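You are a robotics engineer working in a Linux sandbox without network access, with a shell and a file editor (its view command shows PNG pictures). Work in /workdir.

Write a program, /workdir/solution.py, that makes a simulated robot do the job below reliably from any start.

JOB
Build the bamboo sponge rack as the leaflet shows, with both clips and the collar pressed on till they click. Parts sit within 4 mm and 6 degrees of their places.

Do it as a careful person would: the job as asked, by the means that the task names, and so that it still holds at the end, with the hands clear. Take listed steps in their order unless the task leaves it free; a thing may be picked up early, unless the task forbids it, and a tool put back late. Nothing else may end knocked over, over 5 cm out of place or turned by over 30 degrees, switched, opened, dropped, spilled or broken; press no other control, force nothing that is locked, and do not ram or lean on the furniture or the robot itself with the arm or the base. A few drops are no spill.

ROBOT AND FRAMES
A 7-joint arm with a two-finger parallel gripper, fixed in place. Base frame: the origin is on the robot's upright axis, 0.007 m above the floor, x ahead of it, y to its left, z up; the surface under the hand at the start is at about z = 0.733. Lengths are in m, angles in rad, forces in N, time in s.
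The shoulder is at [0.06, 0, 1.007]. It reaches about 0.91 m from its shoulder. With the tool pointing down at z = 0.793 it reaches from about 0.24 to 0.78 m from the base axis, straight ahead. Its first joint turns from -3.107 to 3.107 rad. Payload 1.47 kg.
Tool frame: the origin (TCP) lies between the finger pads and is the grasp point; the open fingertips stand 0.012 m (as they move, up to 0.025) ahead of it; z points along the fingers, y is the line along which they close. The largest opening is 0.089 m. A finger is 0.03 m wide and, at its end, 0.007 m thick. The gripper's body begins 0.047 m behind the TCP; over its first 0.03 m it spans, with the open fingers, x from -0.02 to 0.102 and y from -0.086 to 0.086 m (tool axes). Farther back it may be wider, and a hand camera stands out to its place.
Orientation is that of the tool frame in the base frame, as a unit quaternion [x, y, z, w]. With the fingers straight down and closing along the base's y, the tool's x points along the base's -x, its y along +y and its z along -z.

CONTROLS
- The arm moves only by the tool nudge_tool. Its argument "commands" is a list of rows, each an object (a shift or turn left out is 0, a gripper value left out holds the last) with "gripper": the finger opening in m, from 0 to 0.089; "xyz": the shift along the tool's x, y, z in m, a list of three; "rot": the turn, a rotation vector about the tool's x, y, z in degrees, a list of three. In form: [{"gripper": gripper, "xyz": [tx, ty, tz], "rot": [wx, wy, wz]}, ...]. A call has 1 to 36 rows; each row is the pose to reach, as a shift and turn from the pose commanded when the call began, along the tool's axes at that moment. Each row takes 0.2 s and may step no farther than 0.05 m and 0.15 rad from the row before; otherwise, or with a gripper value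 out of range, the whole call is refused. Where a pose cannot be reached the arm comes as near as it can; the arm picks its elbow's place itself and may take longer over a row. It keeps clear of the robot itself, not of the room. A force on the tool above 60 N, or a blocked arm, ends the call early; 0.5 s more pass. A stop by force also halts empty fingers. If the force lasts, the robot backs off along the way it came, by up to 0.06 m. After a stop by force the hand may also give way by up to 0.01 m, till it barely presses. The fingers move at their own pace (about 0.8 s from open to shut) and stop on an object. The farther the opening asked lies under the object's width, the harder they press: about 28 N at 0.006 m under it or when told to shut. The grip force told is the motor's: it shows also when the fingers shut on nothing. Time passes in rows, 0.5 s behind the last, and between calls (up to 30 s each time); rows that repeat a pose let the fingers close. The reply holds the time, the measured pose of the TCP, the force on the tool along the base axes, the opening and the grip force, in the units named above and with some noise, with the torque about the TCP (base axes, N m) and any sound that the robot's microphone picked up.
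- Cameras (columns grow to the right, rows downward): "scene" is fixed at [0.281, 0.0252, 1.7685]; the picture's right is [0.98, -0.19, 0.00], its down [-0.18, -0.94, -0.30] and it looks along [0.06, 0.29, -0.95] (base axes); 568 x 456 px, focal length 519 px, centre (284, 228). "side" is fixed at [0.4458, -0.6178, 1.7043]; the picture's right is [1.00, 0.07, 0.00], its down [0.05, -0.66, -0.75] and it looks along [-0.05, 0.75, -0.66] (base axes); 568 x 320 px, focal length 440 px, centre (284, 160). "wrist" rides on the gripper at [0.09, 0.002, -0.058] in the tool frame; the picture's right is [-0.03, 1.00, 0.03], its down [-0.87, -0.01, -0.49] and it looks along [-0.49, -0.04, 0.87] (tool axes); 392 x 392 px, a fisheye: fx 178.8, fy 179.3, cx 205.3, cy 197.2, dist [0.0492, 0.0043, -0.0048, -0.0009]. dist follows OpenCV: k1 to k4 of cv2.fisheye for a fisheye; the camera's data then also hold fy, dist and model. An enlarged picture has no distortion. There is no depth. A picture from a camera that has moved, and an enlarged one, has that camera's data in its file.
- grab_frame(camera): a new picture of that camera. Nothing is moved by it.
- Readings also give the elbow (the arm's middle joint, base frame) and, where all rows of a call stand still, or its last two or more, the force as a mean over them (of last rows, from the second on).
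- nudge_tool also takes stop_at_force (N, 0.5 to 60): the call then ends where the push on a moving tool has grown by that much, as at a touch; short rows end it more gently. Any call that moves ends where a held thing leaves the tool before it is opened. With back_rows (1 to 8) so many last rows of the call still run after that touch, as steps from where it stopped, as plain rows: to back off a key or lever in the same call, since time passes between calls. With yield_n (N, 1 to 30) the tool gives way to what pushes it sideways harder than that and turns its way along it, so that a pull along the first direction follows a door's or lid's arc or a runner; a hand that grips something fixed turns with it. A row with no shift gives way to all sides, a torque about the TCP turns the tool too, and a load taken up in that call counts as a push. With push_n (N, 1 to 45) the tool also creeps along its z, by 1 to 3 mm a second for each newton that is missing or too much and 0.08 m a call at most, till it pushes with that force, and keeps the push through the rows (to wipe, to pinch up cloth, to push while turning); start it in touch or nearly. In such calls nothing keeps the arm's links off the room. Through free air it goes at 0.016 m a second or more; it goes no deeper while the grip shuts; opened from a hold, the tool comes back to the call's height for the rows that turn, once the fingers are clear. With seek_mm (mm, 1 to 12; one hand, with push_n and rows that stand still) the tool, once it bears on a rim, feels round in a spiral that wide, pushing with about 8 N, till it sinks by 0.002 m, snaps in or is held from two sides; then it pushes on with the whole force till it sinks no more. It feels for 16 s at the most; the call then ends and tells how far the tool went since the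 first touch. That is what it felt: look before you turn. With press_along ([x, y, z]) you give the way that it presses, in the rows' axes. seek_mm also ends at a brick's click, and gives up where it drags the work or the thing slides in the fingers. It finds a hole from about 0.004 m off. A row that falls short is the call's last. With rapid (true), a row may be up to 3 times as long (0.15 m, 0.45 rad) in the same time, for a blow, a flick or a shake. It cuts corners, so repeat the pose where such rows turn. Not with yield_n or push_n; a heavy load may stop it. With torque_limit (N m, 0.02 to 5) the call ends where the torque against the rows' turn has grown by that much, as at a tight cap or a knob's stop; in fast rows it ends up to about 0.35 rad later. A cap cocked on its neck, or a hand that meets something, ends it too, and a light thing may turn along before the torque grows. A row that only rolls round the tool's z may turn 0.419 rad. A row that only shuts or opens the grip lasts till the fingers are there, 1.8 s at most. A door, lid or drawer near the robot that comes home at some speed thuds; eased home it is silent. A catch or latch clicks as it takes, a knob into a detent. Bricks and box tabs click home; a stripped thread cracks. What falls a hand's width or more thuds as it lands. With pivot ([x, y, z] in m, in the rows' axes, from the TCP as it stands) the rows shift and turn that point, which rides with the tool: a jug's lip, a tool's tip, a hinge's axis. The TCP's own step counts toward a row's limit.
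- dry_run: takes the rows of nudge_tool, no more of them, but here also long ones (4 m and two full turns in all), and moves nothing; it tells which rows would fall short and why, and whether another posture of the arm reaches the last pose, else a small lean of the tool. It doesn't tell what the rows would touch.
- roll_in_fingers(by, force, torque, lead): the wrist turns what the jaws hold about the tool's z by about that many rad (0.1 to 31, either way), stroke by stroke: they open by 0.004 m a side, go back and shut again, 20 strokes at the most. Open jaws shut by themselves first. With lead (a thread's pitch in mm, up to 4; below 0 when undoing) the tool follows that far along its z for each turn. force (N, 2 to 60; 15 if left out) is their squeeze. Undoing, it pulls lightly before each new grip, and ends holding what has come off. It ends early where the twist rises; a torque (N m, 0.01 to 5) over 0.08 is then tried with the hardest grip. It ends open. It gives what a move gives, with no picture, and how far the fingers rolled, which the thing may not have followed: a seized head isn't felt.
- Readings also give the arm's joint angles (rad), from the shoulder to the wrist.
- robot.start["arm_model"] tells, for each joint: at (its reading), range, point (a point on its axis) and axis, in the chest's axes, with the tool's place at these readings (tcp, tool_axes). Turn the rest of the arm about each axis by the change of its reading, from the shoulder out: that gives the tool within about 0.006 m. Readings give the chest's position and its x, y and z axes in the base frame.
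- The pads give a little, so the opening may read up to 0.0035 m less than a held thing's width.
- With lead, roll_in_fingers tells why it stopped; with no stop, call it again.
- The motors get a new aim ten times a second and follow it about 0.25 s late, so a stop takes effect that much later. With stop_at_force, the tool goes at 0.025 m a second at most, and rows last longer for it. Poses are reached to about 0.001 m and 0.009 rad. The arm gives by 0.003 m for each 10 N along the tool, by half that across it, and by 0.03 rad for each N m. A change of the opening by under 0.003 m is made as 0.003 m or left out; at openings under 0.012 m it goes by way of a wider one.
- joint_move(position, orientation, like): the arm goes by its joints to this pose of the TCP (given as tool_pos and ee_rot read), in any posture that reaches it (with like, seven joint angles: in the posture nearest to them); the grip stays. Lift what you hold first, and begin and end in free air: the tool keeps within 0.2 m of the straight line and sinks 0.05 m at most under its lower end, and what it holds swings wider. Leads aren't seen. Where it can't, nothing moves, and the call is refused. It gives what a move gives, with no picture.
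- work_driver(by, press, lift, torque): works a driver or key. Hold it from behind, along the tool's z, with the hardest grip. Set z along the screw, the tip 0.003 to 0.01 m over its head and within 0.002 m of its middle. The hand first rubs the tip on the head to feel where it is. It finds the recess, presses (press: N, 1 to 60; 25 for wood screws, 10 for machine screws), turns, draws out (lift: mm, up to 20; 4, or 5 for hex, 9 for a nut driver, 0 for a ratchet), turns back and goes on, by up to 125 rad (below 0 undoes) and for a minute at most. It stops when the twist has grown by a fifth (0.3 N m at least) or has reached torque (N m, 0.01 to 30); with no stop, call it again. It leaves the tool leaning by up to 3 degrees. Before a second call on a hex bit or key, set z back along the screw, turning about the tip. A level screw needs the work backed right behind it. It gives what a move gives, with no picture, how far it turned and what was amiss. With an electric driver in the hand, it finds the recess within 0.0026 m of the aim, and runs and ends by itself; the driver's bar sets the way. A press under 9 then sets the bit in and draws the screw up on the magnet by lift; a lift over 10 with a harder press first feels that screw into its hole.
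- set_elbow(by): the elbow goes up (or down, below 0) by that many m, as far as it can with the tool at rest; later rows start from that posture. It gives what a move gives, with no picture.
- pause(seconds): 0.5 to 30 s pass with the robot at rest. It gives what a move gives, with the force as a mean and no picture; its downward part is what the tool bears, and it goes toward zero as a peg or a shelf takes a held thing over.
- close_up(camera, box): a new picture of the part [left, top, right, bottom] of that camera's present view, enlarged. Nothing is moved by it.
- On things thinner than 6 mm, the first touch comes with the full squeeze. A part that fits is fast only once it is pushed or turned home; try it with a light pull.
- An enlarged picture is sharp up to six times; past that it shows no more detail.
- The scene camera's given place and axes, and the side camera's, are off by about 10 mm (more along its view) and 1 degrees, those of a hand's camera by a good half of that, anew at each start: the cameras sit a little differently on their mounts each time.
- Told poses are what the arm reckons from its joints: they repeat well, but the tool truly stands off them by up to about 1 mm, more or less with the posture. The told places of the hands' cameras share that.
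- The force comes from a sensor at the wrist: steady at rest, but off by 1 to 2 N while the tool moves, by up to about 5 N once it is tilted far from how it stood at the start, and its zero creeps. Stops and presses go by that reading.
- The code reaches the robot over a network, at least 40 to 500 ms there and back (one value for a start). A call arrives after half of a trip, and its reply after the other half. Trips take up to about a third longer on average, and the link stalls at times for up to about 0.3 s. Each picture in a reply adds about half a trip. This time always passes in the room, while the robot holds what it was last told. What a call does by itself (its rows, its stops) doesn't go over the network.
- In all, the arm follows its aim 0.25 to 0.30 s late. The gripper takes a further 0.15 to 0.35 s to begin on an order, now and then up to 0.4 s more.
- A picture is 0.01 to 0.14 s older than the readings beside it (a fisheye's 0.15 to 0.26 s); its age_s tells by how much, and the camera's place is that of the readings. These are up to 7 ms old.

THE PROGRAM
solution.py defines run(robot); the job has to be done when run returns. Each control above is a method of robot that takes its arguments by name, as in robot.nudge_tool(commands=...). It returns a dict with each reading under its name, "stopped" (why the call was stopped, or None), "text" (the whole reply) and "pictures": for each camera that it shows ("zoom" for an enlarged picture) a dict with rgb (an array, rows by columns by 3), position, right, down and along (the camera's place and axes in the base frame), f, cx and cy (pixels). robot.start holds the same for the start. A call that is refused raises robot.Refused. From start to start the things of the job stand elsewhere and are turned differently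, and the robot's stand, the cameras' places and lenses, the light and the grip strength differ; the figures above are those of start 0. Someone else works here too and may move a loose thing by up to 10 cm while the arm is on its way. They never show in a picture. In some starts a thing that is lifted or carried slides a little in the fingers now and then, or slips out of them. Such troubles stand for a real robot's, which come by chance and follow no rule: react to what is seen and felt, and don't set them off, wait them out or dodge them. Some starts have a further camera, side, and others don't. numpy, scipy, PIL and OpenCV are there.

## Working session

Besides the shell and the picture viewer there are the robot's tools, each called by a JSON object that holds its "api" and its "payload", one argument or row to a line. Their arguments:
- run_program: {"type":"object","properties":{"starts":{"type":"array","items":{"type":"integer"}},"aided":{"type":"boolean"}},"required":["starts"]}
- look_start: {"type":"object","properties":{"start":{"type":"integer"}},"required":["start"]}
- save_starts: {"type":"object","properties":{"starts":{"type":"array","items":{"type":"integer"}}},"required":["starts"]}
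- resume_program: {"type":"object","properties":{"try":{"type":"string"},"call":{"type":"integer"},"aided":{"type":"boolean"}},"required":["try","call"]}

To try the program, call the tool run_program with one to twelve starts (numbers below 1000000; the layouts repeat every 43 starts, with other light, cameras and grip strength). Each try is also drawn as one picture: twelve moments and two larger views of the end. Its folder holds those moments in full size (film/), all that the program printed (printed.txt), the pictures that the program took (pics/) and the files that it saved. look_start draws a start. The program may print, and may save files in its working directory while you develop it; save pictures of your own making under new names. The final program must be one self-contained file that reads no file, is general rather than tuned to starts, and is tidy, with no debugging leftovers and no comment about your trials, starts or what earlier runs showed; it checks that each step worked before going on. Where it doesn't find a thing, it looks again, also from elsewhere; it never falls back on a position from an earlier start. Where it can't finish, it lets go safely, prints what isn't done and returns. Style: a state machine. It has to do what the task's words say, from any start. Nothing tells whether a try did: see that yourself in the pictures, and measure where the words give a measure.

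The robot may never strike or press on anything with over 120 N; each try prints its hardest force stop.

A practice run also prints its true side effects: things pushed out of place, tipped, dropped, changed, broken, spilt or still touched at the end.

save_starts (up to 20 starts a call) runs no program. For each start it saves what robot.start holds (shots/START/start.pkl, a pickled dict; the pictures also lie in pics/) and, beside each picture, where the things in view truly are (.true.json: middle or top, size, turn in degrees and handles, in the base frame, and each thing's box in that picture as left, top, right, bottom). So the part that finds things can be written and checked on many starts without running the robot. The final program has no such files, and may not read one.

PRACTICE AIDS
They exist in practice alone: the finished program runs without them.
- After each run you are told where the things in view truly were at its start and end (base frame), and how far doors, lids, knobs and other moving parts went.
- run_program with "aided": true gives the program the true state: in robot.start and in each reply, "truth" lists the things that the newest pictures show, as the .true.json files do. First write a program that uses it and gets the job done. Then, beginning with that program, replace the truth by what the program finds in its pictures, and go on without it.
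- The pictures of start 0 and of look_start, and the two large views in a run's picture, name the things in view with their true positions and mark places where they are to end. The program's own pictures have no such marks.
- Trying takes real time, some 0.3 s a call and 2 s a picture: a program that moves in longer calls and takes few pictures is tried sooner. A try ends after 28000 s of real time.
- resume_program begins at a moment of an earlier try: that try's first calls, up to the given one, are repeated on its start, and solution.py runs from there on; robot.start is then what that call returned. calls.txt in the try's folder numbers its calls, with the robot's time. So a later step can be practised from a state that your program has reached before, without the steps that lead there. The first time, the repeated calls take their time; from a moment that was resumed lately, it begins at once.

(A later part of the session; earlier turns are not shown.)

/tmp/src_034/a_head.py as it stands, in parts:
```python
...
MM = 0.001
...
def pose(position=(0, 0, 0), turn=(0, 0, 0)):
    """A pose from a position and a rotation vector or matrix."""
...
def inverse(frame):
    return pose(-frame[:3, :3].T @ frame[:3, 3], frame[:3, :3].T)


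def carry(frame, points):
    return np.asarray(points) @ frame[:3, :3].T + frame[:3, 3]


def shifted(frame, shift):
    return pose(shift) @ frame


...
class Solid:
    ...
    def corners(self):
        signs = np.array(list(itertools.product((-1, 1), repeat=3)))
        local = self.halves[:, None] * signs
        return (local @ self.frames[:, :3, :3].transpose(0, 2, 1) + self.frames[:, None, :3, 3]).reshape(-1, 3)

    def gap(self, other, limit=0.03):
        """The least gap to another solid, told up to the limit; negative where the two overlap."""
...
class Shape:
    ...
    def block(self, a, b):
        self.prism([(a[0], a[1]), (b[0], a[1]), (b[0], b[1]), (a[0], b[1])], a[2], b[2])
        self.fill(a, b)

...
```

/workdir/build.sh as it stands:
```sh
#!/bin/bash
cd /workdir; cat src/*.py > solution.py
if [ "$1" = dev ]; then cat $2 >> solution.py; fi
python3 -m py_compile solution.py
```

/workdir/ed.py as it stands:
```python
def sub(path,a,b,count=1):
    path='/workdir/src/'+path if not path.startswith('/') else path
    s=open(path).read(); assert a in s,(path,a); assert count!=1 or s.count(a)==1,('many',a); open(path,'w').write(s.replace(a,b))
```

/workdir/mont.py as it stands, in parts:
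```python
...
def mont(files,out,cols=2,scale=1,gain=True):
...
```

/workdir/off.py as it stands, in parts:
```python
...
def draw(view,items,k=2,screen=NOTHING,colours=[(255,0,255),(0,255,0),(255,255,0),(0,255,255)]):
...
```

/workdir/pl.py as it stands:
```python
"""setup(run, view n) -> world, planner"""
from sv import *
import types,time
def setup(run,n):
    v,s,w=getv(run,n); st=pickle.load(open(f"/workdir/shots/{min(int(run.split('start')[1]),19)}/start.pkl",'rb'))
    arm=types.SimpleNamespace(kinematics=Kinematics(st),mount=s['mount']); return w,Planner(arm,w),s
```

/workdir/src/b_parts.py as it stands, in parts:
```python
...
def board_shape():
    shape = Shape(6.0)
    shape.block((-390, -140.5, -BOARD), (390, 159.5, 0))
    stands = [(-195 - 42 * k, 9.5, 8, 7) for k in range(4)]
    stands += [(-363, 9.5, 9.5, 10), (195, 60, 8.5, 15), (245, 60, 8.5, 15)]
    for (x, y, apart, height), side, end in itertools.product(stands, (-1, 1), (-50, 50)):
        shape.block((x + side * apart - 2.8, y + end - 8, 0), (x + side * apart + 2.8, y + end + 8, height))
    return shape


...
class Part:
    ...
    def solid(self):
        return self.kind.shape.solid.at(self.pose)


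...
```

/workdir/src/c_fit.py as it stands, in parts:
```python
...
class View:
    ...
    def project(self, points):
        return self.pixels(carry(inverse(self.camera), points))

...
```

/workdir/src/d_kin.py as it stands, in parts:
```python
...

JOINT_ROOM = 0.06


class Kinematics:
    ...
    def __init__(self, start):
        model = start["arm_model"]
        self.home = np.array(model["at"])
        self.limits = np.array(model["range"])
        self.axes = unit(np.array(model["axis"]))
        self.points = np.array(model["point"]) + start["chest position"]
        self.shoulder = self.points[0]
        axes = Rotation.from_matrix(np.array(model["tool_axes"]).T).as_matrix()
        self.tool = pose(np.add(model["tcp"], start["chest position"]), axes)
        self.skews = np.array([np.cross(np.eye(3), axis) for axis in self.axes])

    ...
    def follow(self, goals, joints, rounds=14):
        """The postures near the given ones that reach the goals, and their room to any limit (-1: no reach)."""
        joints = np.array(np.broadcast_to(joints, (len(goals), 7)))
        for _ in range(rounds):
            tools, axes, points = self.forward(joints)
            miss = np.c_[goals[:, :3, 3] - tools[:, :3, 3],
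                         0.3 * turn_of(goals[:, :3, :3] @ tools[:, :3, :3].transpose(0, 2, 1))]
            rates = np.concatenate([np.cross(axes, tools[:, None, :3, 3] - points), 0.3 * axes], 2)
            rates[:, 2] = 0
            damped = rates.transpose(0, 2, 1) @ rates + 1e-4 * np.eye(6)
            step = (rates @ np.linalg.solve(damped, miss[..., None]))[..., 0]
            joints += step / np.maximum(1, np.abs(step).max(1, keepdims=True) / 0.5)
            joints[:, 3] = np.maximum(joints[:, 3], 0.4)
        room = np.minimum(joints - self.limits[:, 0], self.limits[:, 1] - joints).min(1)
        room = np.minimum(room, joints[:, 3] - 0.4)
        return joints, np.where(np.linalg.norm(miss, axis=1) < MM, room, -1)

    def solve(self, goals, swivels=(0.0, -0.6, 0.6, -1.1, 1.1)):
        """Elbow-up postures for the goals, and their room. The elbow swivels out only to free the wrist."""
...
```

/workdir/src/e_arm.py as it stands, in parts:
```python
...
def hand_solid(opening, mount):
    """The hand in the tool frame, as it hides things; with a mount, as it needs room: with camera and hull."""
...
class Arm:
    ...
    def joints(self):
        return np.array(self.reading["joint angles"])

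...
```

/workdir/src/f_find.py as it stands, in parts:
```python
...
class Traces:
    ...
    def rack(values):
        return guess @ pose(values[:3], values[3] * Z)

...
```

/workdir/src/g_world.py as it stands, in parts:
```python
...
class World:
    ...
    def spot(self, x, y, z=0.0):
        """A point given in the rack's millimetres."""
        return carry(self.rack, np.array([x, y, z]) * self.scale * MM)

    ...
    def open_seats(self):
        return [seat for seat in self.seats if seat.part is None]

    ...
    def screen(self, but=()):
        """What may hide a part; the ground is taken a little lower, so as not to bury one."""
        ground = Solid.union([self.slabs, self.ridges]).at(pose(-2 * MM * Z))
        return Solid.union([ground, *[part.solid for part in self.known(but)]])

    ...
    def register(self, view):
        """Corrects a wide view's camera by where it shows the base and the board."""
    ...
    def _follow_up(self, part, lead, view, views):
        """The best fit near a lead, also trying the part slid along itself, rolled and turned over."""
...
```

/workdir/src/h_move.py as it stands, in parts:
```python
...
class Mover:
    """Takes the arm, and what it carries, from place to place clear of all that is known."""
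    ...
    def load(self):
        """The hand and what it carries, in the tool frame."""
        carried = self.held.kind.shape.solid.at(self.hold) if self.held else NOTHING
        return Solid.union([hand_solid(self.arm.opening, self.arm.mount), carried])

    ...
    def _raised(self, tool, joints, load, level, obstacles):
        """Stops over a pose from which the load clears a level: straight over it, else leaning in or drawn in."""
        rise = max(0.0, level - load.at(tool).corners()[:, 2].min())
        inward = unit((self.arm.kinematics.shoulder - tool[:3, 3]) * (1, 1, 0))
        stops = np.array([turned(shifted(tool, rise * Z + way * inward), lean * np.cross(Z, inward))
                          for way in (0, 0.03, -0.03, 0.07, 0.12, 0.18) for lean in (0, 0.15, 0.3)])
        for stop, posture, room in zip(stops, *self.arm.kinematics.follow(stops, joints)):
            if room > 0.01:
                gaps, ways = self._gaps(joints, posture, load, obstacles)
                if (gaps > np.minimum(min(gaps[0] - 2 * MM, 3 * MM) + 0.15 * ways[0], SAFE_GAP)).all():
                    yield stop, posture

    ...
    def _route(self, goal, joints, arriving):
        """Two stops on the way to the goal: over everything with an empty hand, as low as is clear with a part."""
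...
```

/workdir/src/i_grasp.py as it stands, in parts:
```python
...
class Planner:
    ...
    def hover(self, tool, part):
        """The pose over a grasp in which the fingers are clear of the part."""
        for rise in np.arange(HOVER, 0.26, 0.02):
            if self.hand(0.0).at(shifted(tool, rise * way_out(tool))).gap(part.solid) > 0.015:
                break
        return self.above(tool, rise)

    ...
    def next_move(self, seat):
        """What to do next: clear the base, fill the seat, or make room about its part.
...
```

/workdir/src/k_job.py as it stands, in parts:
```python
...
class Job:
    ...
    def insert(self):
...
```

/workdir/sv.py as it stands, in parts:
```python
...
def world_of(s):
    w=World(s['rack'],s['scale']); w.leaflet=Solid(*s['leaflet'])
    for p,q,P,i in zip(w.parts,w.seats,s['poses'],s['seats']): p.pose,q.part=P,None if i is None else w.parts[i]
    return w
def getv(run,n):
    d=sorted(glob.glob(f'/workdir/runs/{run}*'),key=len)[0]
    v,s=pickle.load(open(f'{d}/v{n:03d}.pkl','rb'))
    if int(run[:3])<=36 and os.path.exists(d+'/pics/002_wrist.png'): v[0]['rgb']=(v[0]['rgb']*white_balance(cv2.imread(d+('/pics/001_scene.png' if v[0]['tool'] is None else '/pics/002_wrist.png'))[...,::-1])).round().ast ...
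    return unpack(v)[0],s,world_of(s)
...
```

```bash
cd /workdir && cat > /tmp/e1.py <<'EOF'
from ed import sub
sub('d_kin.py','''JOINT_ROOM = 0.06
''','''JOINT_ROOM = 0.06
ELBOW = (0.4, 2.82)     # from nearly straight to where the forearm comes close to the upper arm
''')
sub('d_kin.py','''        self.limits = np.array(model["range"])
''','''        self.limits = np.array(model["range"], float)
        self.limits[3] = ELBOW
''')
sub('d_kin.py','''np.maximum(joints[:, 3], 0.4)''','''np.maximum(joints[:, 3], ELBOW[0])''')
sub('d_kin.py','''        room = np.minimum(room, joints[:, 3] - 0.4)
''','')
EOF
PYTHONPATH=. python3 /tmp/e1.py; ./build.sh dev dev_log.py; cat tp.py | head -40
```

```text
"""offline planner test on true layouts"""
import os; os.environ['OMP_NUM_THREADS']=os.environ['OPENBLAS_NUM_THREADS']='1'
from off import *
class FakeRobot:
    def __init__(s,st): s.start=st
    def grab_frame(s,camera): return s.start
def true_world(n):
    for m in (n,n+43):
        s,T=tab.truth(m)
        if len(T)>=14: break
    b=tab.base_of(T); p=[t for t in T if t['name']=='end panel'][0]; sc=p['size'][2]/.140
    W=World(pose([*b['centre'][:2],b['foot_top_z'][0]],np.radians(b['yaw'])*Z),sc)
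    W.leaflet=leaflet_shape().done(1).solid.at(W.rack@pose((0,.215,-.003)))
    for t in T:
        if t['name'] in W.kinds:
            k=W.kinds[t['name']]; P=pose(t['centre'],np.radians(t['yaw'])*Z)
            if t['tilt'] and t['tilt']>60 and k.name!='cloth rail': P=P@pose(turn=QUARTER*X)
            if W.lost(k): W.lost(k)[0].pose=W.laid(k,P)
    if n==16:
        from sv import getv
        W=getv('019_start16',17)[2]
        for p in W.parts:
            if p.kind.name=='rail clip': p.pose=pose(p.pose[:3,3],np.arctan2(-p.pose[0,1],p.pose[1,1])*Z)
    return s,W
def one(n):
    s,W=true_world(n); arm=Arm(FakeRobot(s)); P=Planner(arm,W); o=f'{n}:'; t=time.time(); M=Mover(arm,W)
    def route(x):
        try:
            T=x.part.pose@x.grasp; H=P.hover(T,x.part); (j,),_=arm.kinematics.solve(H[None])
            M._route(H,j,hand_solid(x.opening,arm.mount))
            T=shifted(T,0.03*Z); (j,),_=arm.kinematics.solve(T[None]); arm.aim=T; arm.reading={'joint angles':j,'grip_width':x.width}
            M.held,M.hold=x.part,x.hold
            H=shifted(x.goal,(x.part.kind.entry+.025)*Z)@inverse(x.hold); (j,),_=arm.kinematics.solve(H[None]); M._route(H,j,M.load()); r=''
        except Trouble: r=' NOROUTE'+('held' if M.held else '')
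        M.held=None; x.part.pose=x.goal; H=P.hover(x.goal@inverse(x.hold),x.part); (j,),_=arm.kinematics.solve(H[None]); arm.aim=H; arm.reading={'joint angles':j,'grip_width':x.width+.006}
        return r
    def say(x):
        a,b=[np.degrees(lean_of(T@inverse(x.hold))) for T in (x.part.pose,x.goal)]; k=x.part.kind
        o=f" {'' if x.seat else 'ASIDE '}{k.name[-4:]} {x.cost:.1f}"+(f" L{a:.0f}/{b:.0f}" if max(a,b)>3 else '')+(f" p{(x.opening-x.width)*1e3:.0f}" if x.opening-x.width<.015 else '')+(f" w{x.width*1e3:.0f}" if abs(x.width-k.pinches[0].width)>.002 else '')+','
        r=route(x); return o+r if x.cost>4 or r or not x.seat else ''
```

{"api": "run_program", "payload": {
  "starts": [23,66,70,20,24,28,31,109,113]
}}

```text
start 23: the program ran to its end; ended at 880 s after 685 calls; force stops 0; side effects: none; picture: runs/041_start23/film.png
truly, at the start (base frame, m): end panel middle [0.554, -0.138, 0.819], turned 94.0 degrees; end panel middle [0.552, -0.163, 0.819], turned 96.0 degrees; slat middle [0.594, 0.193, 0.762], turned -92.0 degrees; slat middle [0.457, 0.294, 0.762], turned -174.0 degrees; slat middle [0.431, 0.484, 0.757], turned 154.0 degrees; slat middle [0.448, 0.375, 0.762], turned -174.0 degrees; cloth rail middle [0.444, 0.416, 0.76], turned -174.0 degrees; brush holder middle [0.639, -0.252, 0.797], turned -158.0 degrees; scourer holder middle [0.522, -0.29, 0.772], turned 0.0 degrees; rail clip middle [0.373, -0.127, 0.759], turned 57.0 degrees; rail clip middle [0.335, -0.222, 0.749], turned 180.0 degrees; brush collar middle [0.56, -0.201, 0.76], turned -12.0 degrees; rack base middle [0.47, 0.066, 0.767], turned -84.0 degrees; rack parts board middle [0.48, 0.067, 0.753], turned -84.0 degrees; rack leaflet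 middle [0.779, 0.063, 0.873], turned -81.0 degrees
truly, at the end (base frame, m): end panel middle [0.458, 0.189, 0.833], turned -84.0 degrees; end panel middle [0.475, 0.026, 0.833], turned -84.0 degrees; slat middle [0.431, 0.104, 0.808], turned -84.0 degrees; slat middle [0.484, 0.109, 0.808], turned 96.0 degrees; slat middle [0.404, 0.101, 0.808], turned 96.0 degrees; slat middle [0.458, 0.106, 0.808], turned 96.0 degrees; cloth rail middle [0.524, 0.114, 0.886], turned 96.0 degrees; brush holder middle [0.523, -0.037, 0.811], turned -110.0 degrees; scourer holder middle [0.441, -0.046, 0.785], turned 40.0 degrees; rail clip middle [0.515, 0.195, 0.901], turned 96.0 degrees; rail clip middle [0.532, 0.032, 0.901], turned 96.0 degrees; brush collar middle [0.523, -0.037, 0.858], turned 19.0 degrees
Could not take the part and lift it: the fingers missed the rail clip.
real 996 troubles 1 open 0

start 66: the program ran to its end; ended at 964 s after 596 calls; force stops 0; side effects: none; picture: runs/041_start66/film.png
truly, at the start (base frame, m): end panel middle [0.554, -0.138, 0.819], turned 94.0 degrees; end panel middle [0.552, -0.163, 0.819], turned 96.0 degrees; slat middle [0.594, 0.193, 0.762], turned -92.0 degrees; slat middle [0.457, 0.294, 0.762], turned -174.0 degrees; slat middle [0.431, 0.485, 0.757], turned 153.0 degrees; slat middle [0.448, 0.375, 0.762], turned -174.0 degrees; cloth rail middle [0.444, 0.416, 0.76], turned -174.0 degrees; brush holder middle [0.639, -0.252, 0.797], turned -158.0 degrees; scourer holder middle [0.522, -0.29, 0.772], turned 0.0 degrees; rail clip middle [0.373, -0.127, 0.759], turned 57.0 degrees; rail clip middle [0.341, -0.222, 0.749], turned 175.0 degrees; brush collar middle [0.56, -0.201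, 0.76], turned -12.0 degrees
truly, at the end (base frame, m): end panel middle [0.458, 0.189, 0.833], turned -84.0 degrees; end panel middle [0.475, 0.026, 0.833], turned -84.0 degrees; slat middle [0.431, 0.104, 0.808], turned -84.0 degrees; slat middle [0.484, 0.11, 0.808], turned 96.0 degrees; slat middle [0.404, 0.102, 0.808], turned 96.0 degrees; slat middle [0.457, 0.107, 0.808], turned 96.0 degrees; cloth rail middle [0.524, 0.113, 0.886], turned 96.0 degrees; brush holder middle [0.523, -0.037, 0.811], turned -166.0 degrees; scourer holder middle [0.44, -0.045, 0.785], turned 7.0 degrees; rail clip middle [0.515, 0.195, 0.901], turned 96.0 degrees; rail clip middle [0.532, 0.032, 0.901], turned 96.0 degrees; brush collar middle [0.523, -0.037, 0.858], turned -14.0 degrees
real 1053 troubles 0 open 0

start 70: the program ran to its end; ended at 2091 s after 1123 calls; force stops 0; side effects: none; picture: runs/041_start70/film.png
truly, at the start (base frame, m): end panel middle [0.637, 0.228, 0.819], turned 132.0 degrees; end panel middle [0.67, 0.191, 0.819], turned 132.0 degrees; slat middle [0.34, 0.481, 0.76], turned -138.0 degrees; slat middle [0.312, 0.512, 0.76], turned -138.0 degrees; slat middle [0.284, 0.543, 0.76], turned -138.0 degrees; slat middle [0.256, 0.574, 0.76], turned -138.0 degrees; cloth rail middle [0.217, 0.664, 0.753], turned -97.0 degrees; brush holder middle [0.71, 0.157, 0.796], turned 114.0 degrees; scourer holder middle [0.581, 0.418, 0.77], turned -147.0 degrees; rail clip middle [0.581, 0.019, 0.757], turned 65.0 degrees; rail clip middle [0.343, 0.258, 0.757], turned -37.0 degrees; brush collar middle [0.656, 0.084, 0.758], turned 95.0 degrees; rack base middle [0.463, 0.331, 0.765], turned -48.0 degrees; rack parts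 board middle [0.47, 0.338, 0.751], turned -48.0 degrees
truly, at the end (base frame, m): end panel middle [0.378, 0.426, 0.833], turned -48.0 degrees; end panel middle [0.491, 0.301, 0.833], turned -48.0 degrees; slat middle [0.448, 0.376, 0.808], turned 132.0 degrees; slat middle [0.428, 0.357, 0.808], turned 132.0 degrees; slat middle [0.386, 0.319, 0.808], turned 132.0 degrees; slat middle [0.407, 0.338, 0.808], turned 132.0 degrees; cloth rail middle [0.478, 0.403, 0.887], turned 132.0 degrees; brush holder middle [0.569, 0.277, 0.81], turned 123.0 degrees; scourer holder middle [0.506, 0.22, 0.784], turned -141.0 degrees; rail clip middle [0.534, 0.34, 0.903], turned 133.0 degrees; rail clip middle [0.421, 0.465, 0.903], turned -47.0 degrees; brush collar middle [0.569, 0.277, 0.859], turned 128.0 degrees
Could not take the part and lift it: the slat did not come up.
Could not bring it over its goal: there is no clear way for the arm.
Could not bring it over its goal: there is no clear way for the arm.
real 2089 troubles 3 open 0

start 20: the program ran to its end; ended at 852 s after 655 calls; force stops 0; side effects: none; picture: runs/041_start20/film.png
truly, at the start (base frame, m): end panel middle [0.583, 0.241, 0.814], turned 130.0 degrees; end panel middle [0.613, 0.205, 0.814], turned 130.0 degrees; slat middle [0.317, 0.488, 0.76], turned -140.0 degrees; slat middle [0.292, 0.518, 0.76], turned -140.0 degrees; slat middle [0.267, 0.548, 0.76], turned -140.0 degrees; slat middle [0.243, 0.578, 0.76], turned -140.0 degrees; cloth rail middle [0.127, 0.631, 0.752], turned -92.0 degrees; brush holder middle [0.735, 0.182, 0.793], turned -2.0 degrees; scourer holder middle [0.633, 0.105, 0.769], turned 129.0 degrees; rail clip middle [0.386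, 0.215, 0.757], turned 31.0 degrees; rail clip middle [0.613, 0.34, 0.757], turned -166.0 degrees; brush collar middle [0.526, 0.006, 0.754], turned -179.0 degrees; rack base middle [0.425, 0.344, 0.764], turned -50.0 degrees; rack parts board middle [0.432, 0.35, 0.751], turned -50.0 degrees; rack leaflet middle [0.719, 0.492, 0.871], turned -42.0 degrees
truly, at the end (base frame, m): end panel middle [0.35, 0.435, 0.827], turned -50.0 degrees; end panel middle [0.451, 0.314, 0.827], turned -50.0 degrees; slat middle [0.393, 0.369, 0.804], turned 130.0 degrees; slat middle [0.413, 0.386, 0.804], turned 130.0 degrees; slat middle [0.373, 0.352, 0.804], turned 130.0 degrees; slat middle [0.353, 0.336, 0.804], turned 130.0 degrees; cloth rail middle [0.442, 0.409, 0.878], turned -50.0 degrees; brush holder middle [0.523, 0.29, 0.806], turned 53.0 degrees; scourer holder middle [0.462, 0.24, 0.782], turned 123.0 degrees; rail clip middle [0.493, 0.349, 0.893], turned -50.0 degrees; rail clip middle [0.392, 0.47, 0.893], turned 130.0 degrees; brush collar middle [0.523, 0.29, 0.851], turned -87.0 degrees
real 934 troubles 0 open 0

start 24: the program ran to its end; ended at 893 s after 749 calls; force stops 0; side effects: none; picture: runs/041_start24/film.png
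truly, at the start (base frame, m): end panel middle [0.62, 0.232, 0.829], turned 135.0 degrees; end panel middle [0.642, 0.21, 0.829], turned 137.0 degrees; slat middle [0.311, 0.471, 0.77], turned -135.0 degrees; slat middle [0.281, 0.5, 0.77], turned -135.0 degrees; slat middle [0.251, 0.53, 0.77], turned -135.0 degrees; slat middle [0.222, 0.559, 0.77], turned -135.0 degrees; cloth rail middle [0.11, 0.581, 0.763], turned -76.0 degrees; brush holder middle [0.416, 0.158, 0.807], turned 158.0 degrees; scourer holder middle [0.491, 0.084, 0.78], turned 36.0 degrees; rail clip middle [0.627, 0.319, 0.767], turned -38.0 degrees; rail clip middle [0.625, 0.061, 0.767], turned -60.0 degrees; brush collar middle [0.594, -0.01, 0.768], turned -27.0 degrees; rack base middle [0.441, 0.327, 0.775], turned -45.0 degrees; rack parts board middle [0.448, 0.334, 0.762], turned -45.0 degrees
truly, at the end (base frame, m): end panel middle [0.351, 0.417, 0.843], turned -45.0 degrees; end panel middle [0.471, 0.298, 0.843], turned -45.0 degrees; slat middle [0.424, 0.37, 0.818], turned -45.0 degrees; slat middle [0.405, 0.35, 0.818], turned 135.0 degrees; slat middle [0.385, 0.331, 0.818], turned 135.0 degrees; slat middle [0.365, 0.311, 0.818], turned 135.0 degrees; cloth rail middle [0.453, 0.399, 0.898], turned -45.0 degrees; brush holder middle [0.551, 0.279, 0.821], turned 179.0 degrees; scourer holder middle [0.49, 0.218, 0.794], turned 61.0 degrees; rail clip middle [0.393, 0.459, 0.914], turned -45.0 degrees; rail clip middle [0.513, 0.339, 0.914], turned -45.0 degrees; brush collar middle [0.551, 0.279, 0.869], turned 16.0 degrees
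Could not take the part and lift it: the fingers missed the rail clip.
Could not take the part and lift it: the rail clip did not come up.
real 1014 troubles 2 open 0

start 28: the program ran to its end; ended at 657 s after 642 calls; force stops 0; side effects: none; picture: runs/041_start28/film.png
truly, at the start (base frame, m): end panel middle [0.502, -0.261, 0.816], turned 83.0 degrees; end panel middle [0.496, -0.308, 0.816], turned 83.0 degrees; slat middle [0.499, 0.105, 0.76], turned 173.0 degrees; slat middle [0.504, 0.144, 0.76], turned 173.0 degrees; slat middle [0.409, 0.214, 0.76], turned 171.0 degrees; slat middle [0.513, 0.222, 0.76], turned 173.0 degrees; cloth rail middle [0.452, 0.325, 0.747], turned 161.0 degrees; brush holder middle [0.524, -0.401, 0.795], turned 173.0 degrees; scourer holder middle [0.431, -0.372, 0.77], turned -16.0 degrees; rail clip middle [0.46, -0.431, 0.758], turned -95.0 degrees; rail clip middle [0.349, -0.103, 0.758], turned -28.0 degrees; brush collar middle [0.312, -0.396, 0.759], turned -139.0 degrees; rack base middle [0.468, -0.074, 0.765], turned -97.0 degrees; rack parts board middle [0.477, -0.075, 0.752], turned -97.0 degrees; rack leaflet middle [0.763, -0.175, 0.872], turned -91.0 degrees
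truly, at the end (base frame, m): end panel middle [0.483, 0.044, 0.829], turned -97.0 degrees; end panel middle [0.464, -0.113, 0.829], turned -97.0 degrees; slat middle [0.464, -0.034, 0.805], turned 83.0 degrees; slat middle [0.491, -0.036, 0.805], turned 83.0 degrees; slat middle [0.439, -0.03, 0.805], turned 83.0 degrees; slat middle [0.413, -0.028, 0.805], turned 83.0 degrees; cloth rail middle [0.528, -0.041, 0.88], turned 83.0 degrees; brush holder middle [0.524, -0.401, 0.795], turned 173.0 degrees; scourer holder middle [0.431, -0.372, 0.77], turned -16.0 degrees; rail clip middle [0.538, 0.038, 0.895], turned -97.0 degrees; rail clip middle [0.349, -0.103, 0.758], turned -28.0 degrees; brush collar middle [0.313, -0.396, 0.759], turned -139.0 degrees; rack base middle [0.468, -0.074, 0.765], turned -97.0 degrees; rack parts board middle [0.477, -0.075, 0.752], turned -97.0 degrees; rack leaflet middle [0.763, -0.175, 0.872], turned -91.0 degrees
Could not go over the part and look at it: there is no clear way for the arm.
Could not go over the part and look at it: there is no clear way for the arm.
Could not go over the part and look at it: there is no clear way for the arm.
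Could not go over the part and look at it: there is no clear way for the arm.
Could not go over the part and look at it: there is no clear way for the arm.
Could not go over the part and look at it: there is no clear way for the arm.
Could not go over the part and look at it: there is no clear way for the arm.
Could not go over the part and look at it: there is no clear way for the arm.
real 755 troubles 8 open 4

start 31: the program ran to its end; ended at 1245 s after 741 calls; force stops 0; side effects: none; picture: runs/041_start31/film.png
truly, at the start (base frame, m): end panel middle [0.551, -0.164, 0.82], turned 95.0 degrees; end panel middle [0.556, -0.214, 0.82], turned 95.0 degrees; slat middle [0.467, 0.219, 0.761], turned -175.0 degrees; slat middle [0.464, 0.261, 0.761], turned -175.0 degrees; slat middle [0.46, 0.302, 0.761], turned -175.0 degrees; slat middle [0.456, 0.344, 0.761], turned -175.0 degrees; cloth rail middle [0.432, 0.424, 0.747], turned -175.0 degrees; brush holder middle [0.629, -0.307, 0.797], turned 63.0 degrees; scourer holder middle [0.528, -0.327, 0.771], turned 54.0 degrees; rail clip middle [0.356, -0.195, 0.758], turned 178.0 degrees; rail clip middle [0.634, -0.09, 0.758], turned -46.0 degrees; brush collar middle [0.384, -0.285, 0.759], turned -74.0 degrees; rack base middle [0.474, 0.024, 0.766], turned -85.0 degrees; rack parts board middle [0.484, 0.025, 0.752], turned -85.0 degrees; rack leaflet middle [0.78, 0.049, 0.871], turned -86.0 degrees
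truly, at the end (base frame, m): end panel middle [0.464, 0.152, 0.834], turned -85.0 degrees; end panel middle [0.479, -0.018, 0.834], turned -85.0 degrees; slat middle [0.49, 0.068, 0.809], turned 95.0 degrees; slat middle [0.462, 0.066, 0.809], turned 95.0 degrees; slat middle [0.434, 0.063, 0.809], turned 95.0 degrees; slat middle [0.406, 0.061, 0.809], turned 95.0 degrees; cloth rail middle [0.53, 0.072, 0.888], turned 95.0 degrees; brush holder middle [0.528, -0.083, 0.811], turned 53.0 degrees; scourer holder middle [0.443, -0.091, 0.785], turned 98.0 degrees; rail clip middle [0.537, -0.013, 0.905], turned -85.0 degrees; rail clip middle [0.523, 0.157, 0.905], turned -85.0 degrees; brush collar middle [0.528, -0.083, 0.86], turned -71.0 degrees
real 1271 troubles 0 open 0

start 109: the program ran to its end; ended at 1272 s after 927 calls; force stops 0; side effects: none; picture: runs/041_start109/film.png
truly, at the start (base frame, m): end panel middle [0.554, -0.138, 0.819], turned 94.0 degrees; end panel middle [0.552, -0.163, 0.819], turned 96.0 degrees; slat middle [0.594, 0.193, 0.762], turned -92.0 degrees; slat middle [0.457, 0.294, 0.762], turned -174.0 degrees; slat middle [0.431, 0.485, 0.757], turned 153.0 degrees; slat middle [0.448, 0.375, 0.762], turned -174.0 degrees; cloth rail middle [0.444, 0.416, 0.76], turned -174.0 degrees; brush holder middle [0.639, -0.252, 0.797], turned -158.0 degrees; scourer holder middle [0.522, -0.29, 0.772], turned 0.0 degrees; rail clip middle [0.373, -0.127, 0.759], turned 57.0 degrees; rail clip middle [0.339, -0.223, 0.749], turned 172.0 degrees; brush collar middle [0.56, -0.201, 0.76], turned -12.0 degrees; rack base middle [0.47, 0.066, 0.767], turned -84.0 degrees; rack parts board middle [0.48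, 0.067, 0.753], turned -84.0 degrees; rack leaflet middle [0.779, 0.063, 0.873], turned -81.0 degrees
truly, at the end (base frame, m): end panel middle [0.458, 0.189, 0.833], turned -84.0 degrees; end panel middle [0.475, 0.025, 0.833], turned -84.0 degrees; slat middle [0.431, 0.103, 0.808], turned -84.0 degrees; slat middle [0.484, 0.109, 0.808], turned 96.0 degrees; slat middle [0.404, 0.101, 0.808], turned 96.0 degrees; slat middle [0.458, 0.106, 0.808], turned 96.0 degrees; cloth rail middle [0.524, 0.113, 0.886], turned 96.0 degrees; brush holder middle [0.524, -0.038, 0.811], turned -176.0 degrees; scourer holder middle [0.441, -0.045, 0.785], turned 31.0 degrees; rail clip middle [0.515, 0.195, 0.901], turned 96.0 degrees; rail clip middle [0.532, 0.031, 0.901], turned 95.0 degrees; brush collar middle [0.524, -0.038, 0.858], turned -14.0 degrees
Could not see that the part sits in its seat: the slat is not in its seat.
real 1322 troubles 1 open 0

start 113: the program ran to its end; ended at 721 s after 436 calls; force stops 0; side effects: none; picture: runs/041_start113/film.png
truly, at the start (base frame, m): end panel middle [0.637, 0.228, 0.819], turned 132.0 degrees; end panel middle [0.67, 0.191, 0.819], turned 132.0 degrees; slat middle [0.339, 0.481, 0.76], turned -138.0 degrees; slat middle [0.311, 0.512, 0.76], turned -138.0 degrees; slat middle [0.283, 0.543, 0.76], turned -138.0 degrees; slat middle [0.255, 0.574, 0.76], turned -138.0 degrees; cloth rail middle [0.217, 0.664, 0.753], turned -97.0 degrees; brush holder middle [0.71, 0.157, 0.796], turned 114.0 degrees; scourer holder middle [0.58, 0.418, 0.77], turned -147.0 degrees; rail clip middle [0.581, 0.019, 0.757], turned 65.0 degrees; rail clip middle [0.342, 0.258, 0.757], turned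 -37.0 degrees; brush collar middle [0.656, 0.084, 0.758], turned 95.0 degrees; rack base middle [0.462, 0.331, 0.765], turned -48.0 degrees; rack parts board middle [0.47, 0.338, 0.751], turned -48.0 degrees
truly, at the end (base frame, m): end panel middle [0.377, 0.426, 0.833], turned -48.0 degrees; end panel middle [0.491, 0.301, 0.833], turned -48.0 degrees; slat middle [0.448, 0.375, 0.808], turned -48.0 degrees; slat middle [0.427, 0.357, 0.808], turned 132.0 degrees; slat middle [0.406, 0.339, 0.808], turned 132.0 degrees; slat middle [0.385, 0.32, 0.808], turned 132.0 degrees; cloth rail middle [0.217, 0.664, 0.753], turned -98.0 degrees; brush holder middle [0.71, 0.157, 0.796], turned 114.0 degrees; scourer holder middle [0.581, 0.418, 0.77], turned -147.0 degrees; rail clip middle [0.581, 0.019, 0.757], turned 65.0 degrees; rail clip middle [0.342, 0.258, 0.757], turned -37.0 degrees; brush collar middle [0.656, 0.084, 0.758], turned 95.0 degrees
Could not go over the part and look at it: the cloth rail is no longer there.
Could not plan the next move: no cloth rail is to be had.
real 885 troubles 8 open 6
```

```bash
cd /workdir; grep PLAN runs/041_start28/log.txt | tail -9 | cut -c1-150 | uniq | head -5; echo; grep -E "PLAN|TROUBLE" runs/041_start70/log.txt | cut -c1-128 | sed -n 3,24p; echo; grep -E "h rail \[|h rail LOST|PLAN cloth|recheck cloth" runs/041_start113/log.txt | sed 's/.*; h rail/rail/' | cut -c1-150; grep "follow cloth" runs/041_start113/log.txt | sort -k5 -n -r | head -6 | cut -c1-100
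```

```text
   PLAN rail clip seat 7 cost 1.4 from [356.1  34.6   7.4] to [-119.3   55.   143.9] w 44 open 60 lean [15. 15.] tcp [ 4.8 -0.  19.2]
   PLAN rail clip seat 8 cost 7.4 from [  43.4 -115.1    7.3] to [ 39.5  55.  143.9] w 18 open 34 lean [30. 30.] tcp [  0.  -10.   23.4]
   PLAN rail clip seat None cost 8.7 from [  43.3 -115.2    7.4] to [224.3 -74.8   7.4] w 18 open 34 lean [30. 30.] tcp [ -0.  -10.   23.2]
   PLAN rail clip seat None cost 8.9 from [  43.3 -115.2    7.4] to [224.3 -93.5   7.4] w 18 open 34 lean [30. 30.] tcp [  0.  -10.   25.7]
   PLAN rail clip seat None cost 7.9 from [  43.3 -115.2    7.4] to [224.3 -93.5   7.4] w 18 open 34 lean [30. 30.] tcp [  0.  -10.   23.3]

   PLAN slat seat 2 cost 0.5 from [-193.1    9.7   11.3] to [-42.3  17.8  58.5] w 9 open 25 lean [0.1 0.1] tcp [-0.   0.  24.8]
   PLAN slat seat 3 cost 1.1 from [-234.9    9.5   11.5] to [-42.3  -9.9  58.5] w 9 open 25 lean [0.3 0.1] tcp [ 0.  -0.  24.8]
   PLAN slat seat 4 cost 1.1 from [-276.4    9.5   11.3] to [-42.3 -37.7  58.5] w 9 open 25 lean [0.1 0.2] tcp [ 0.1 -0.  24.8]
   TROUBLE
   PLAN slat seat 4 cost 3.5 from [-318.1    9.4   11.1] to [-42.3 -37.7  58.5] w 9 open 25 lean [0.1 0.1] tcp [ 0.   0.  29.8]
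   PLAN slat seat None cost 5.3 from [-295.9    9.6    8.8] to [-208.2  119.     4.4] w 22 open 28 lean [23.   0.2] tcp [-0.1 24
   PLAN slat seat None cost 7.6 from [-208.4  119.1    4.3] to [-297.4 -119.   102. ] w 22 open 38 lean [45. 45.] tcp [33.2 25.7
   TROUBLE
   PLAN slat seat None cost 7.9 from [-207.7  118.8    4.4] to [-237.9 -119.   102. ] w 22 open 38 lean [60.  30.2] tcp [56.  23
   TROUBLE
   PLAN slat seat None cost 2.0 from [-207.7  118.5    4.3] to [208.2 -99.1   4.4] w 22 open 38 lean [0.1 0.2] tcp [-0.1 21.7  0
   PLAN slat seat None cost 8.4 from [208.5 -98.6   4.3] to [-297.4 -119.   102. ] w 22 open 38 lean [45.  44.9] tcp [-33.3  27.
   PLAN slat seat None cost 4.2 from [-297.7 -118.9  102.4] to [-267.7  119.    10.9] w 9 open 25 lean [60.  30.2] tcp [-9.5 -0.
   PLAN slat seat 5 cost 2.1 from [-267.1  119.1   11.1] to [-42.3 -65.4  58.5] w 9 open 25 lean [15. 15.] tcp [-4.9 -0.  25.8]
   PLAN cloth rail seat 6 cost 0.3 from [-416.6   48.3    3. ] to [-42.3  58.4 136.8] w 12 open 28 lean [0.  3.4] tcp [-1.1  0. 
   PLAN cloth rail seat 6 cost 0.4 from [-411.    42.2    3.1] to [-42.3  58.4 136.8] w 12 open 28 lean [15.   3.7] tcp [-1.2  4
   PLAN rail clip seat 7 cost 2.1 from [ -26.2 -138.     7.6] to [-126.6   58.4  152.7] w 19 open 35 lean [0.2 0.5] tcp [ 0.   0
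   PLAN rail clip seat 8 cost 0.3 from [ 310.8 -121.7    8. ] to [ 41.9  58.4 152.7] w 46 open 62 lean [0. 0.] tcp [-0.  -0.  18
   PLAN scourer holder seat 9 cost 0.1 from [ 15.6 146.   20.2] to [111.4 -42.6  34.7] w 50 open 66 lean [0.1 0.1] tcp [-0.  -0.
   PLAN brush holder seat 10 cost 0.1 from [296.1  66.8  46.3] to [111.4  42.6  61. ] w 50 open 66 lean [0.3 0.1] tcp [-0.  -0. 
   PLAN brush collar seat 11 cost 1.0 from [312.6 -23.1   8.8] to [111.4  42.6 109. ] w 51 open 67 lean [0.1 0.1] tcp [-0.  -0. 

rail [-608.4  -15.3   -3.3]T0
   PLAN cloth rail seat 6 cost 1.7 from [-608.4  -15.3   -3.3] to [-42.5  58.7 137.5] w 12 open 28 lean [15. 15.] tcp [-24.6  -0.   20.5]
   recheck cloth rail sure 0.28 n 144 moved GONE
rail LOST
   follow cloth rail sure 0.72 n 388 at [-412.9   42.     3.1] up [0.1 0.  1. ] real 742
   follow cloth rail sure 0.71 n 390 at [-413.    42.2    3.1] up [-0.1  0.   1. ] real 793
   follow cloth rail sure 0.71 n 388 at [-412.9   42.     3.1] up [ 0.1 -0.   1. ] real 741
   follow cloth rail sure 0.71 n 385 at [-413.    42.     3.2] up [-0.1 -0.   1. ] real 743
   follow cloth rail sure 0.71 n 385 at [-413.    42.     3.2] up [-0.1 -0.   1. ] real 721
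   follow cloth rail sure 0.71 n 385 at [-413.    42.     3.2] up [-0.1 -0.   1. ] real 718
```

```bash
cd /workdir && cat > /tmp/t13.py <<'EOF'
import sys; sys.path.insert(0,'/workdir')
from pl import *
np.set_printoptions(precision=1,suppress=True,linewidth=170)
w,P,s=setup('040_start27',60); part=w.parts[11]; T=inverse(w.rack)@part.pose; T[:3,3]=(-.4129,.042,.0031)
w,P,s=setup('041_start113',14); part=w.parts[11]; V=[getv('041_start113',i)[0] for i in (11,12,13)]
f=w._follow_up(part,w.rack@T,V[0],V); part.pose=f.pose; print(f.sure,(inverse(w.rack)@f.pose)[:3,3]*1e3,w.scale)
print([round(part.solid.gap(x)*1e3,1) for x in w.slabs],round(part.solid.gap(w.ridges)*1e3,1),part.solid.gap(w.leaflet)); print(carry(inverse(w.rack),w.leaflet.corners()).min(0)*1e3)
EOF
python3 /tmp/t13.py; sed -n '/    def gap/,/^$/p' src/a_head.py; for s in 70 24 23; do grep -B7 -m2 TROUBLE runs/041_start$s/log.txt | grep -v view | cut -c1-130 | head -16; echo; done
```

```text
0.6438884353832475 [-411.6   42.     2.8] 0.9964055635640222
[30.0, -0.7, 0.2] -7.3 0.03
[-182.3  238.7   -5.5]
    def gap(self, other, limit=0.03):
        """The least gap to another solid, told up to the limit; negative where the two overlap."""
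        spans = [solid.frames[:, :3, :3] * solid.halves[:, None] for solid in (self, other)]
        apart = self.frames[:, None, :3, 3] - other.frames[:, :3, 3]
        rough = np.abs(apart) - np.abs(spans[0]).sum(2)[:, None] - np.abs(spans[1]).sum(2)
        i, j = np.nonzero(rough.max(2) < limit)
        own, others = self.frames[i, :3, :3].transpose(0, 2, 1), other.frames[j, :3, :3].transpose(0, 2, 1)
        crossed = np.cross(own[:, :, None], others[:, None]).reshape(-1, 9, 3)
        axes = np.concatenate([own, others, unit(crossed + 1e-9)], 1)
        extents = np.abs(axes @ np.concatenate([spans[0][i], spans[1][j]], 2)).sum(2)
        return float((np.abs(axes @ apart[i, j, :, None])[..., 0] - extents).max(1).min(initial=limit))

   recheck slat sure 0.85 n 144 moved [-0.4  0.2 -0.2][-0.1 -0.1 -0.1]
== GRASP real 655 sim 501.9
      t 506.6 at [-277.3    9.8   80.4] F [0.1 0.5 1.2] w 24.7  
      t 511.1 at [-276.8   10.2   35.5] F [0.3 0.5 1.1] w 24.7  
      t 513.3 at [-276.7   10.    35.8] F [-0.1  0.3  1.3] w 8.7  
      t 516.0 at [-276.6    9.9   65.6] F [0.3 0.5 1.1] w 0.0 STOP stopped in row 9: the held thing left the tool 
      t 517.4 at [-276.5    9.8   65.4] F [0.4 0.3 1.1] w 0.0  
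   TROUBLE
--
   recheck slat sure 0.76 n 183 moved [ 0.1 -0.3  0.2][-0.2  0.   0. ]
== GRASP real 1009 sim 858.6
      t 864.0 at [-239.7  108.4   75.5] F [-0.5  1.2  0.9] w 38.0  
      t 868.5 at [-240.   108.1   30.1] F [-0.6  1.4  1. ] w 38.0  
      t 871.0 at [-239.8  108.2   30.5] F [-0.4  1.2  1.2] w 22.0  
      t 873.8 at [-240.1  108.3   60.2] F [-0.6  1.2  0.6] w 22.0  
== CARRY real 1017 sim 873.8

   recheck scourer holder sure 0.64 n 208 moved [-0.9  1.2  0.7][ 0.1 -0.1  0. ]
   recheck rail clip sure 0.85 n 126 moved [ 0.2 -0.5  0.1][-0.1 -0.1 -0.4]
== GRASP real 669 sim 498.3
      t 500.6 at [317.6 -59.1  70.7] F [-0.2  0.1 -1.2] w 62.4  
      t 504.6 at [318.1 -58.7  26.1] F [-0.3 -0.1 -1.1] w 62.4  
      t 506.8 at [318.1 -58.7  26.2] F [-0.3 -0.2 -1.2] w 36.4  
   TROUBLE
--
   recheck rail clip sure 0.86 n 126 moved [ 0.7 -1.1  0.3][-0.  -0.1  0.1]
== GRASP real 701 sim 542.7
      t 545.0 at [347.7  34.9  71. ] F [-0.3 -0.1 -1. ] w 62.4  
      t 549.1 at [348.1  35.2  26.5] F [-0.2  0.1 -0.9] w 62.4  
      t 550.9 at [348.1  35.3  26.7] F [-0.5 -0.2 -1.1] w 46.3  
      t 553.0 at [347.6  34.9  56.1] F [-0.3  0.2 -1.4] w 36.4 STOP stopped in row 9: the held thing left the tool 
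      t 554.0 at [347.6  35.   56.1] F [-0.2  0.1 -1.3] w 36.4  
   TROUBLE

   recheck scourer holder sure 0.53 n 356 moved [-0.1 -0.8  1.2][-0.5 -0.1 -0. ]
   recheck rail clip sure 0.82 n 126 moved [-0.5 -1.1 -0.1][ 0.1  0.  -0.6]
== GRASP real 682 sim 555.4
      t 557.7 at [ 177.4 -113.8   72.5] F [0.1 0.  0.3] w 60.8  
      t 561.7 at [ 177.4 -114.6   27.1] F [ 0.3 -0.4  0.5] w 60.8  
      t 563.6 at [ 177.3 -114.5   27.3] F [ 0.5 -0.1  0.6] w 34.8  
   TROUBLE
```

```bash
cd /workdir && cat > /tmp/e1.py <<'EOF'
from ed import sub
sub('b_parts.py','''    stands = [(-195 - 42 * k, 9.5, 8, 7) for k in range(4)]
    stands += [(-363, 9.5, 9.5, 10), (195, 60, 8.5, 15), (245, 60, 8.5, 15)]
    for (x, y, apart, height), side, end in itertools.product(stands, (-1, 1), (-50, 50)):
        shape.block((x + side * apart - 2.8, y + end - 8, 0), (x + side * apart + 2.8, y + end + 8, height))
''','''    stands = [(-195 - 42 * k, 9.5, 8, 50, 7) for k in range(4)]
    stands += [(-363, 9.5, 9.5, 60, 10), (195, 60, 8.5, 50, 15), (245, 60, 8.5, 50, 15)]
    for (x, y, apart, along, height), side, end in itertools.product(stands, (-1, 1), (-1, 1)):
        peg = np.array([x + side * apart, y + end * along, 0])
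        shape.block(peg - (2.8, 8, 0), peg + (2.8, 8, height))
''')
EOF
PYTHONPATH=. python3 /tmp/e1.py; cat > /tmp/t13.py <<'EOF'
import sys; sys.path.insert(0,'/workdir')
from pl import *
ims=[]
for run,n in (('041_start113',12),('041_start20',12),('041_start20',14)):
    v,s,w=getv(run,n); w.register(v); im=draw(v,[(w.board,w.rack,2)],1.6,w.screen()); c=(v.project(w.spot(-300 if n==12 else 220,10 if n==12 else 60))*1.6).astype(int); ims.append(cv2.getRectSubPix(im,(440,440),tuple(map(float,c))))
mont(ims,'/tmp/m.png',3,1,False)
EOF
python3 /tmp/t13.py
```

```text
(no output)
```

View /tmp/m.png

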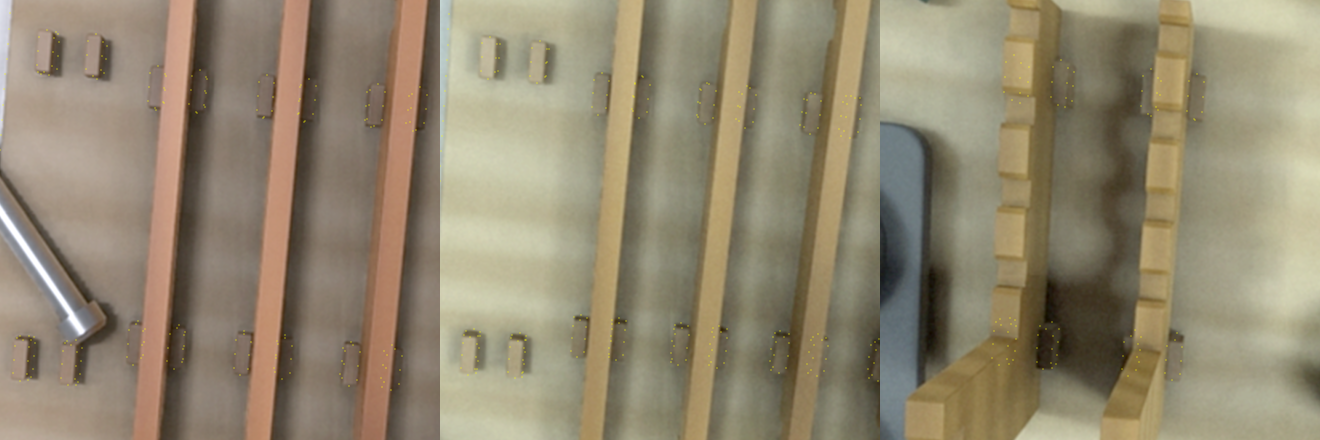

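```bash
cd /workdir; cat > /tmp/t17.py <<'EOF'
import sys; sys.path.insert(0,'/workdir')
from pl import *
np.set_printoptions(precision=2,suppress=True,linewidth=170)
w,P,s=setup('041_start28',100); s=pickle.load(open(sorted(glob.glob('runs/041_start28/state*CHOOSE*'))[-1],'rb'))[1]; w=P.world=world_of(s)
arm=P.arm; arm.aim,arm.joints,arm.opening=s['aim'],s['joints'],s['opening']; M=Mover(arm,w); K=arm.kinematics
x=P.next_move(w.open_seats()[0]); T=x.part.pose@x.grasp; H=P.hover(T,x.part); (j,),r=K.solve(H[None]); print(x.cost,(inverse(w.rack)@T)[:3,:3].T,K.solve(T[None]),j,r)
for z in (.05,.1,.15): print(K.follow(shifted(H,z*Z)[None],j))
try: a,b=M._route(H,j,hand_solid(x.opening,arm.mount)); print('route',b[1],(inverse(w.rack)@b[0])[:3])
except Trouble as e: print(e)
EOF
python3 /tmp/t17.py; cat > /tmp/e1.py <<'EOF'
from ed import sub
sub('h_move.py','''straight over it, else leaning in or drawn in."""''','''straight over it, else leaning or shifted."""''')
sub('h_move.py','''for way in (0, 0.03, -0.03, 0.07, 0.12, 0.18) for lean in (0, 0.15, 0.3)])''','''for way in (0, 0.03, -0.03, 0.07, -0.07, 0.12, 0.18) for lean in (0, 0.15, 0.3, -0.15, -0.3)])''')
EOF
PYTHONPATH=. python3 /tmp/e1.py; python3 /tmp/t17.py | tail -4; awk 'length>120' src/*.py
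```

```text
7.430217681516635 [[ 0.81 -0.31 -0.5 ]
 [-0.36 -0.93 -0.  ]
 [-0.47  0.18 -0.87]] (array([[-1.73, -0.06,  1.1 ,  2.73,  0.91,  0.75,  0.65]]), array([0.09])) [-1.8  -0.47  1.1   2.69  1.03  1.18  0.61] [0.13]
(array([[-1.96, -0.87,  1.1 ,  2.62,  1.12,  1.62,  0.55]]), array([0.2]))
(array([[-2.21, -1.28,  1.1 ,  2.51,  1.23,  2.09,  0.43]]), array([-1.]))
(array([[-2.34, -1.37,  1.1 ,  2.4 ,  1.21,  2.26,  0.39]]), array([-1.]))
there is no clear way for the arm
(array([[-2.34, -1.37,  1.1 ,  2.4 ,  1.21,  2.26,  0.39]]), array([-1.]))
route [-2.05 -0.74  1.1   2.31  0.82  1.85  0.84] [[ 0.77 -0.35 -0.53  0.05]
 [-0.45 -0.89 -0.07 -0.12]
 [-0.45  0.29 -0.84  0.21]]
```

```bash
cd /workdir && cat > /tmp/e1.py <<'EOF'
from ed import sub
sub('d_kin.py','''ELBOW = (0.4, 2.82)     # from nearly straight to where the forearm comes close to the upper arm
''','''STRETCHED, FOLDED = 0.4, 2.85       # the elbow: nearly straight; with the forearm close to the upper arm
''')
sub('d_kin.py','''        self.limits[3] = ELBOW
''','''        self.limits[3, 0] = STRETCHED
''')
sub('d_kin.py','ELBOW[0]','STRETCHED')
sub('d_kin.py','np.where(np.linalg.norm(miss, axis=1) < MM, room, -1)','np.where((np.linalg.norm(miss, axis=1) < MM) & (joints[:, 3] < FOLDED), room, -1)')
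EOF
PYTHONPATH=. python3 /tmp/e1.py; python3 /tmp/t17.py; sed -n 40,80p tp.py; sed -n 1,25p tab.py
```

```text
1.9935708103487786 [[ 0.36  0.93 -0.  ]
 [ 0.93 -0.36 -0.  ]
 [-0.    0.   -1.  ]] (array([[-0.34, -0.11,  0.  ,  2.83,  0.  ,  0.41,  0.14]]), array([0.33])) [-0.34 -0.31  0.    2.8   0.    0.65  0.14] [0.36]
(array([[-0.34, -0.44,  0.  ,  2.73,  0.  ,  0.85,  0.14]]), array([0.42]))
(array([[-0.34, -0.53,  0.  ,  2.64,  0.  ,  1.03,  0.14]]), array([0.52]))
(array([[-0.34, -0.58,  0.  ,  2.53,  0.  ,  1.19,  0.14]]), array([0.63]))
route [-0.34 -0.56  0.    2.6   0.    1.1   0.14] [[ 0.36  0.93 -0.    0.04]
 [ 0.93 -0.36  0.   -0.12]
 [-0.   -0.   -1.    0.2 ]]
        r=route(x); return o+r if x.cost>4 or r or not x.seat else ''
    for p in P.hemmed_in():
        x=P.to_aside(p); o+=' EARLY'+(say(x) if x else ' none')
    for seat in W.seats:
        if not [p for p in W.loose() if p.kind is seat.kind]: o+=f' [{seat.kind.name} unseen]'; continue
        for _ in range(4):
            x=P.next_move(seat)
            if not x: o+=f' FAIL({seat.kind.name})'; break
            o+=say(x)
            if x.seat: seat.part=x.part; break
    return o+f' {time.time()-t:.0f}s'
if __name__=='__main__':
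    from multiprocessing import Pool
    with Pool(2) as p:
        for o in p.imap(one,list(map(int,sys.argv[1:])) or range(20)): print(o,flush=True)
import pickle,json,numpy as np,sys
def truth(i):
    s=pickle.load(open(f'shots/{i}/start.pkl','rb'))
    T={}
    for c in s['pictures']:
        for t in json.load(open(f'shots/{i}/pics/000_{c}.true.json'))['things']:
            T[(t['name'],tuple(t.get('centre',t.get('top',[]))))]=t
    return s,list(T.values())
def base_of(T):
    B=[t for t in T if t['name']=='rack base']
    if B: return B[0]
    p=[t for t in T if t['name']=='end panel'][0]; k=p['size'][1]/.152
    a=np.radians(p['yaw']+180);R=np.array([[np.cos(a),-np.sin(a)],[np.sin(a),np.cos(a)]])
    c=np.array(p['centre'][:2])-R@np.array([.190,.0595])*k
    return dict(name='guess',centre=list(np.round([c[0],c[1],p['foot_top_z'][0]+.015],3).tolist()),yaw=(p['yaw']+360)%360-180,size=['guess',round(k,3)],foot_top_z=p['foot_top_z'])
if __name__=='__main__':
  for i in map(int,sys.argv[1:]):
    s,T=truth(i)
    b=base_of(T)
    a=np.radians(b['yaw']);R=np.array([[np.cos(a),np.sin(a)],[-np.sin(a),np.cos(a)]])
    print(i,len(s['pictures']),np.round(s['tool_pos'],2),np.round(s['ee_rot'],1),'cam',np.round(s['pictures']['scene']['position'],2),'base',b['centre'],b['yaw'],b['size'],'shoulder',np.round(R@(np.array([.06,0])-b['centre'][:2]),2))
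    o='   '
    for t in T:
        if t is b or t['name']=='rack parts board': continue
        if 'centre' not in t: print(t); continue
```

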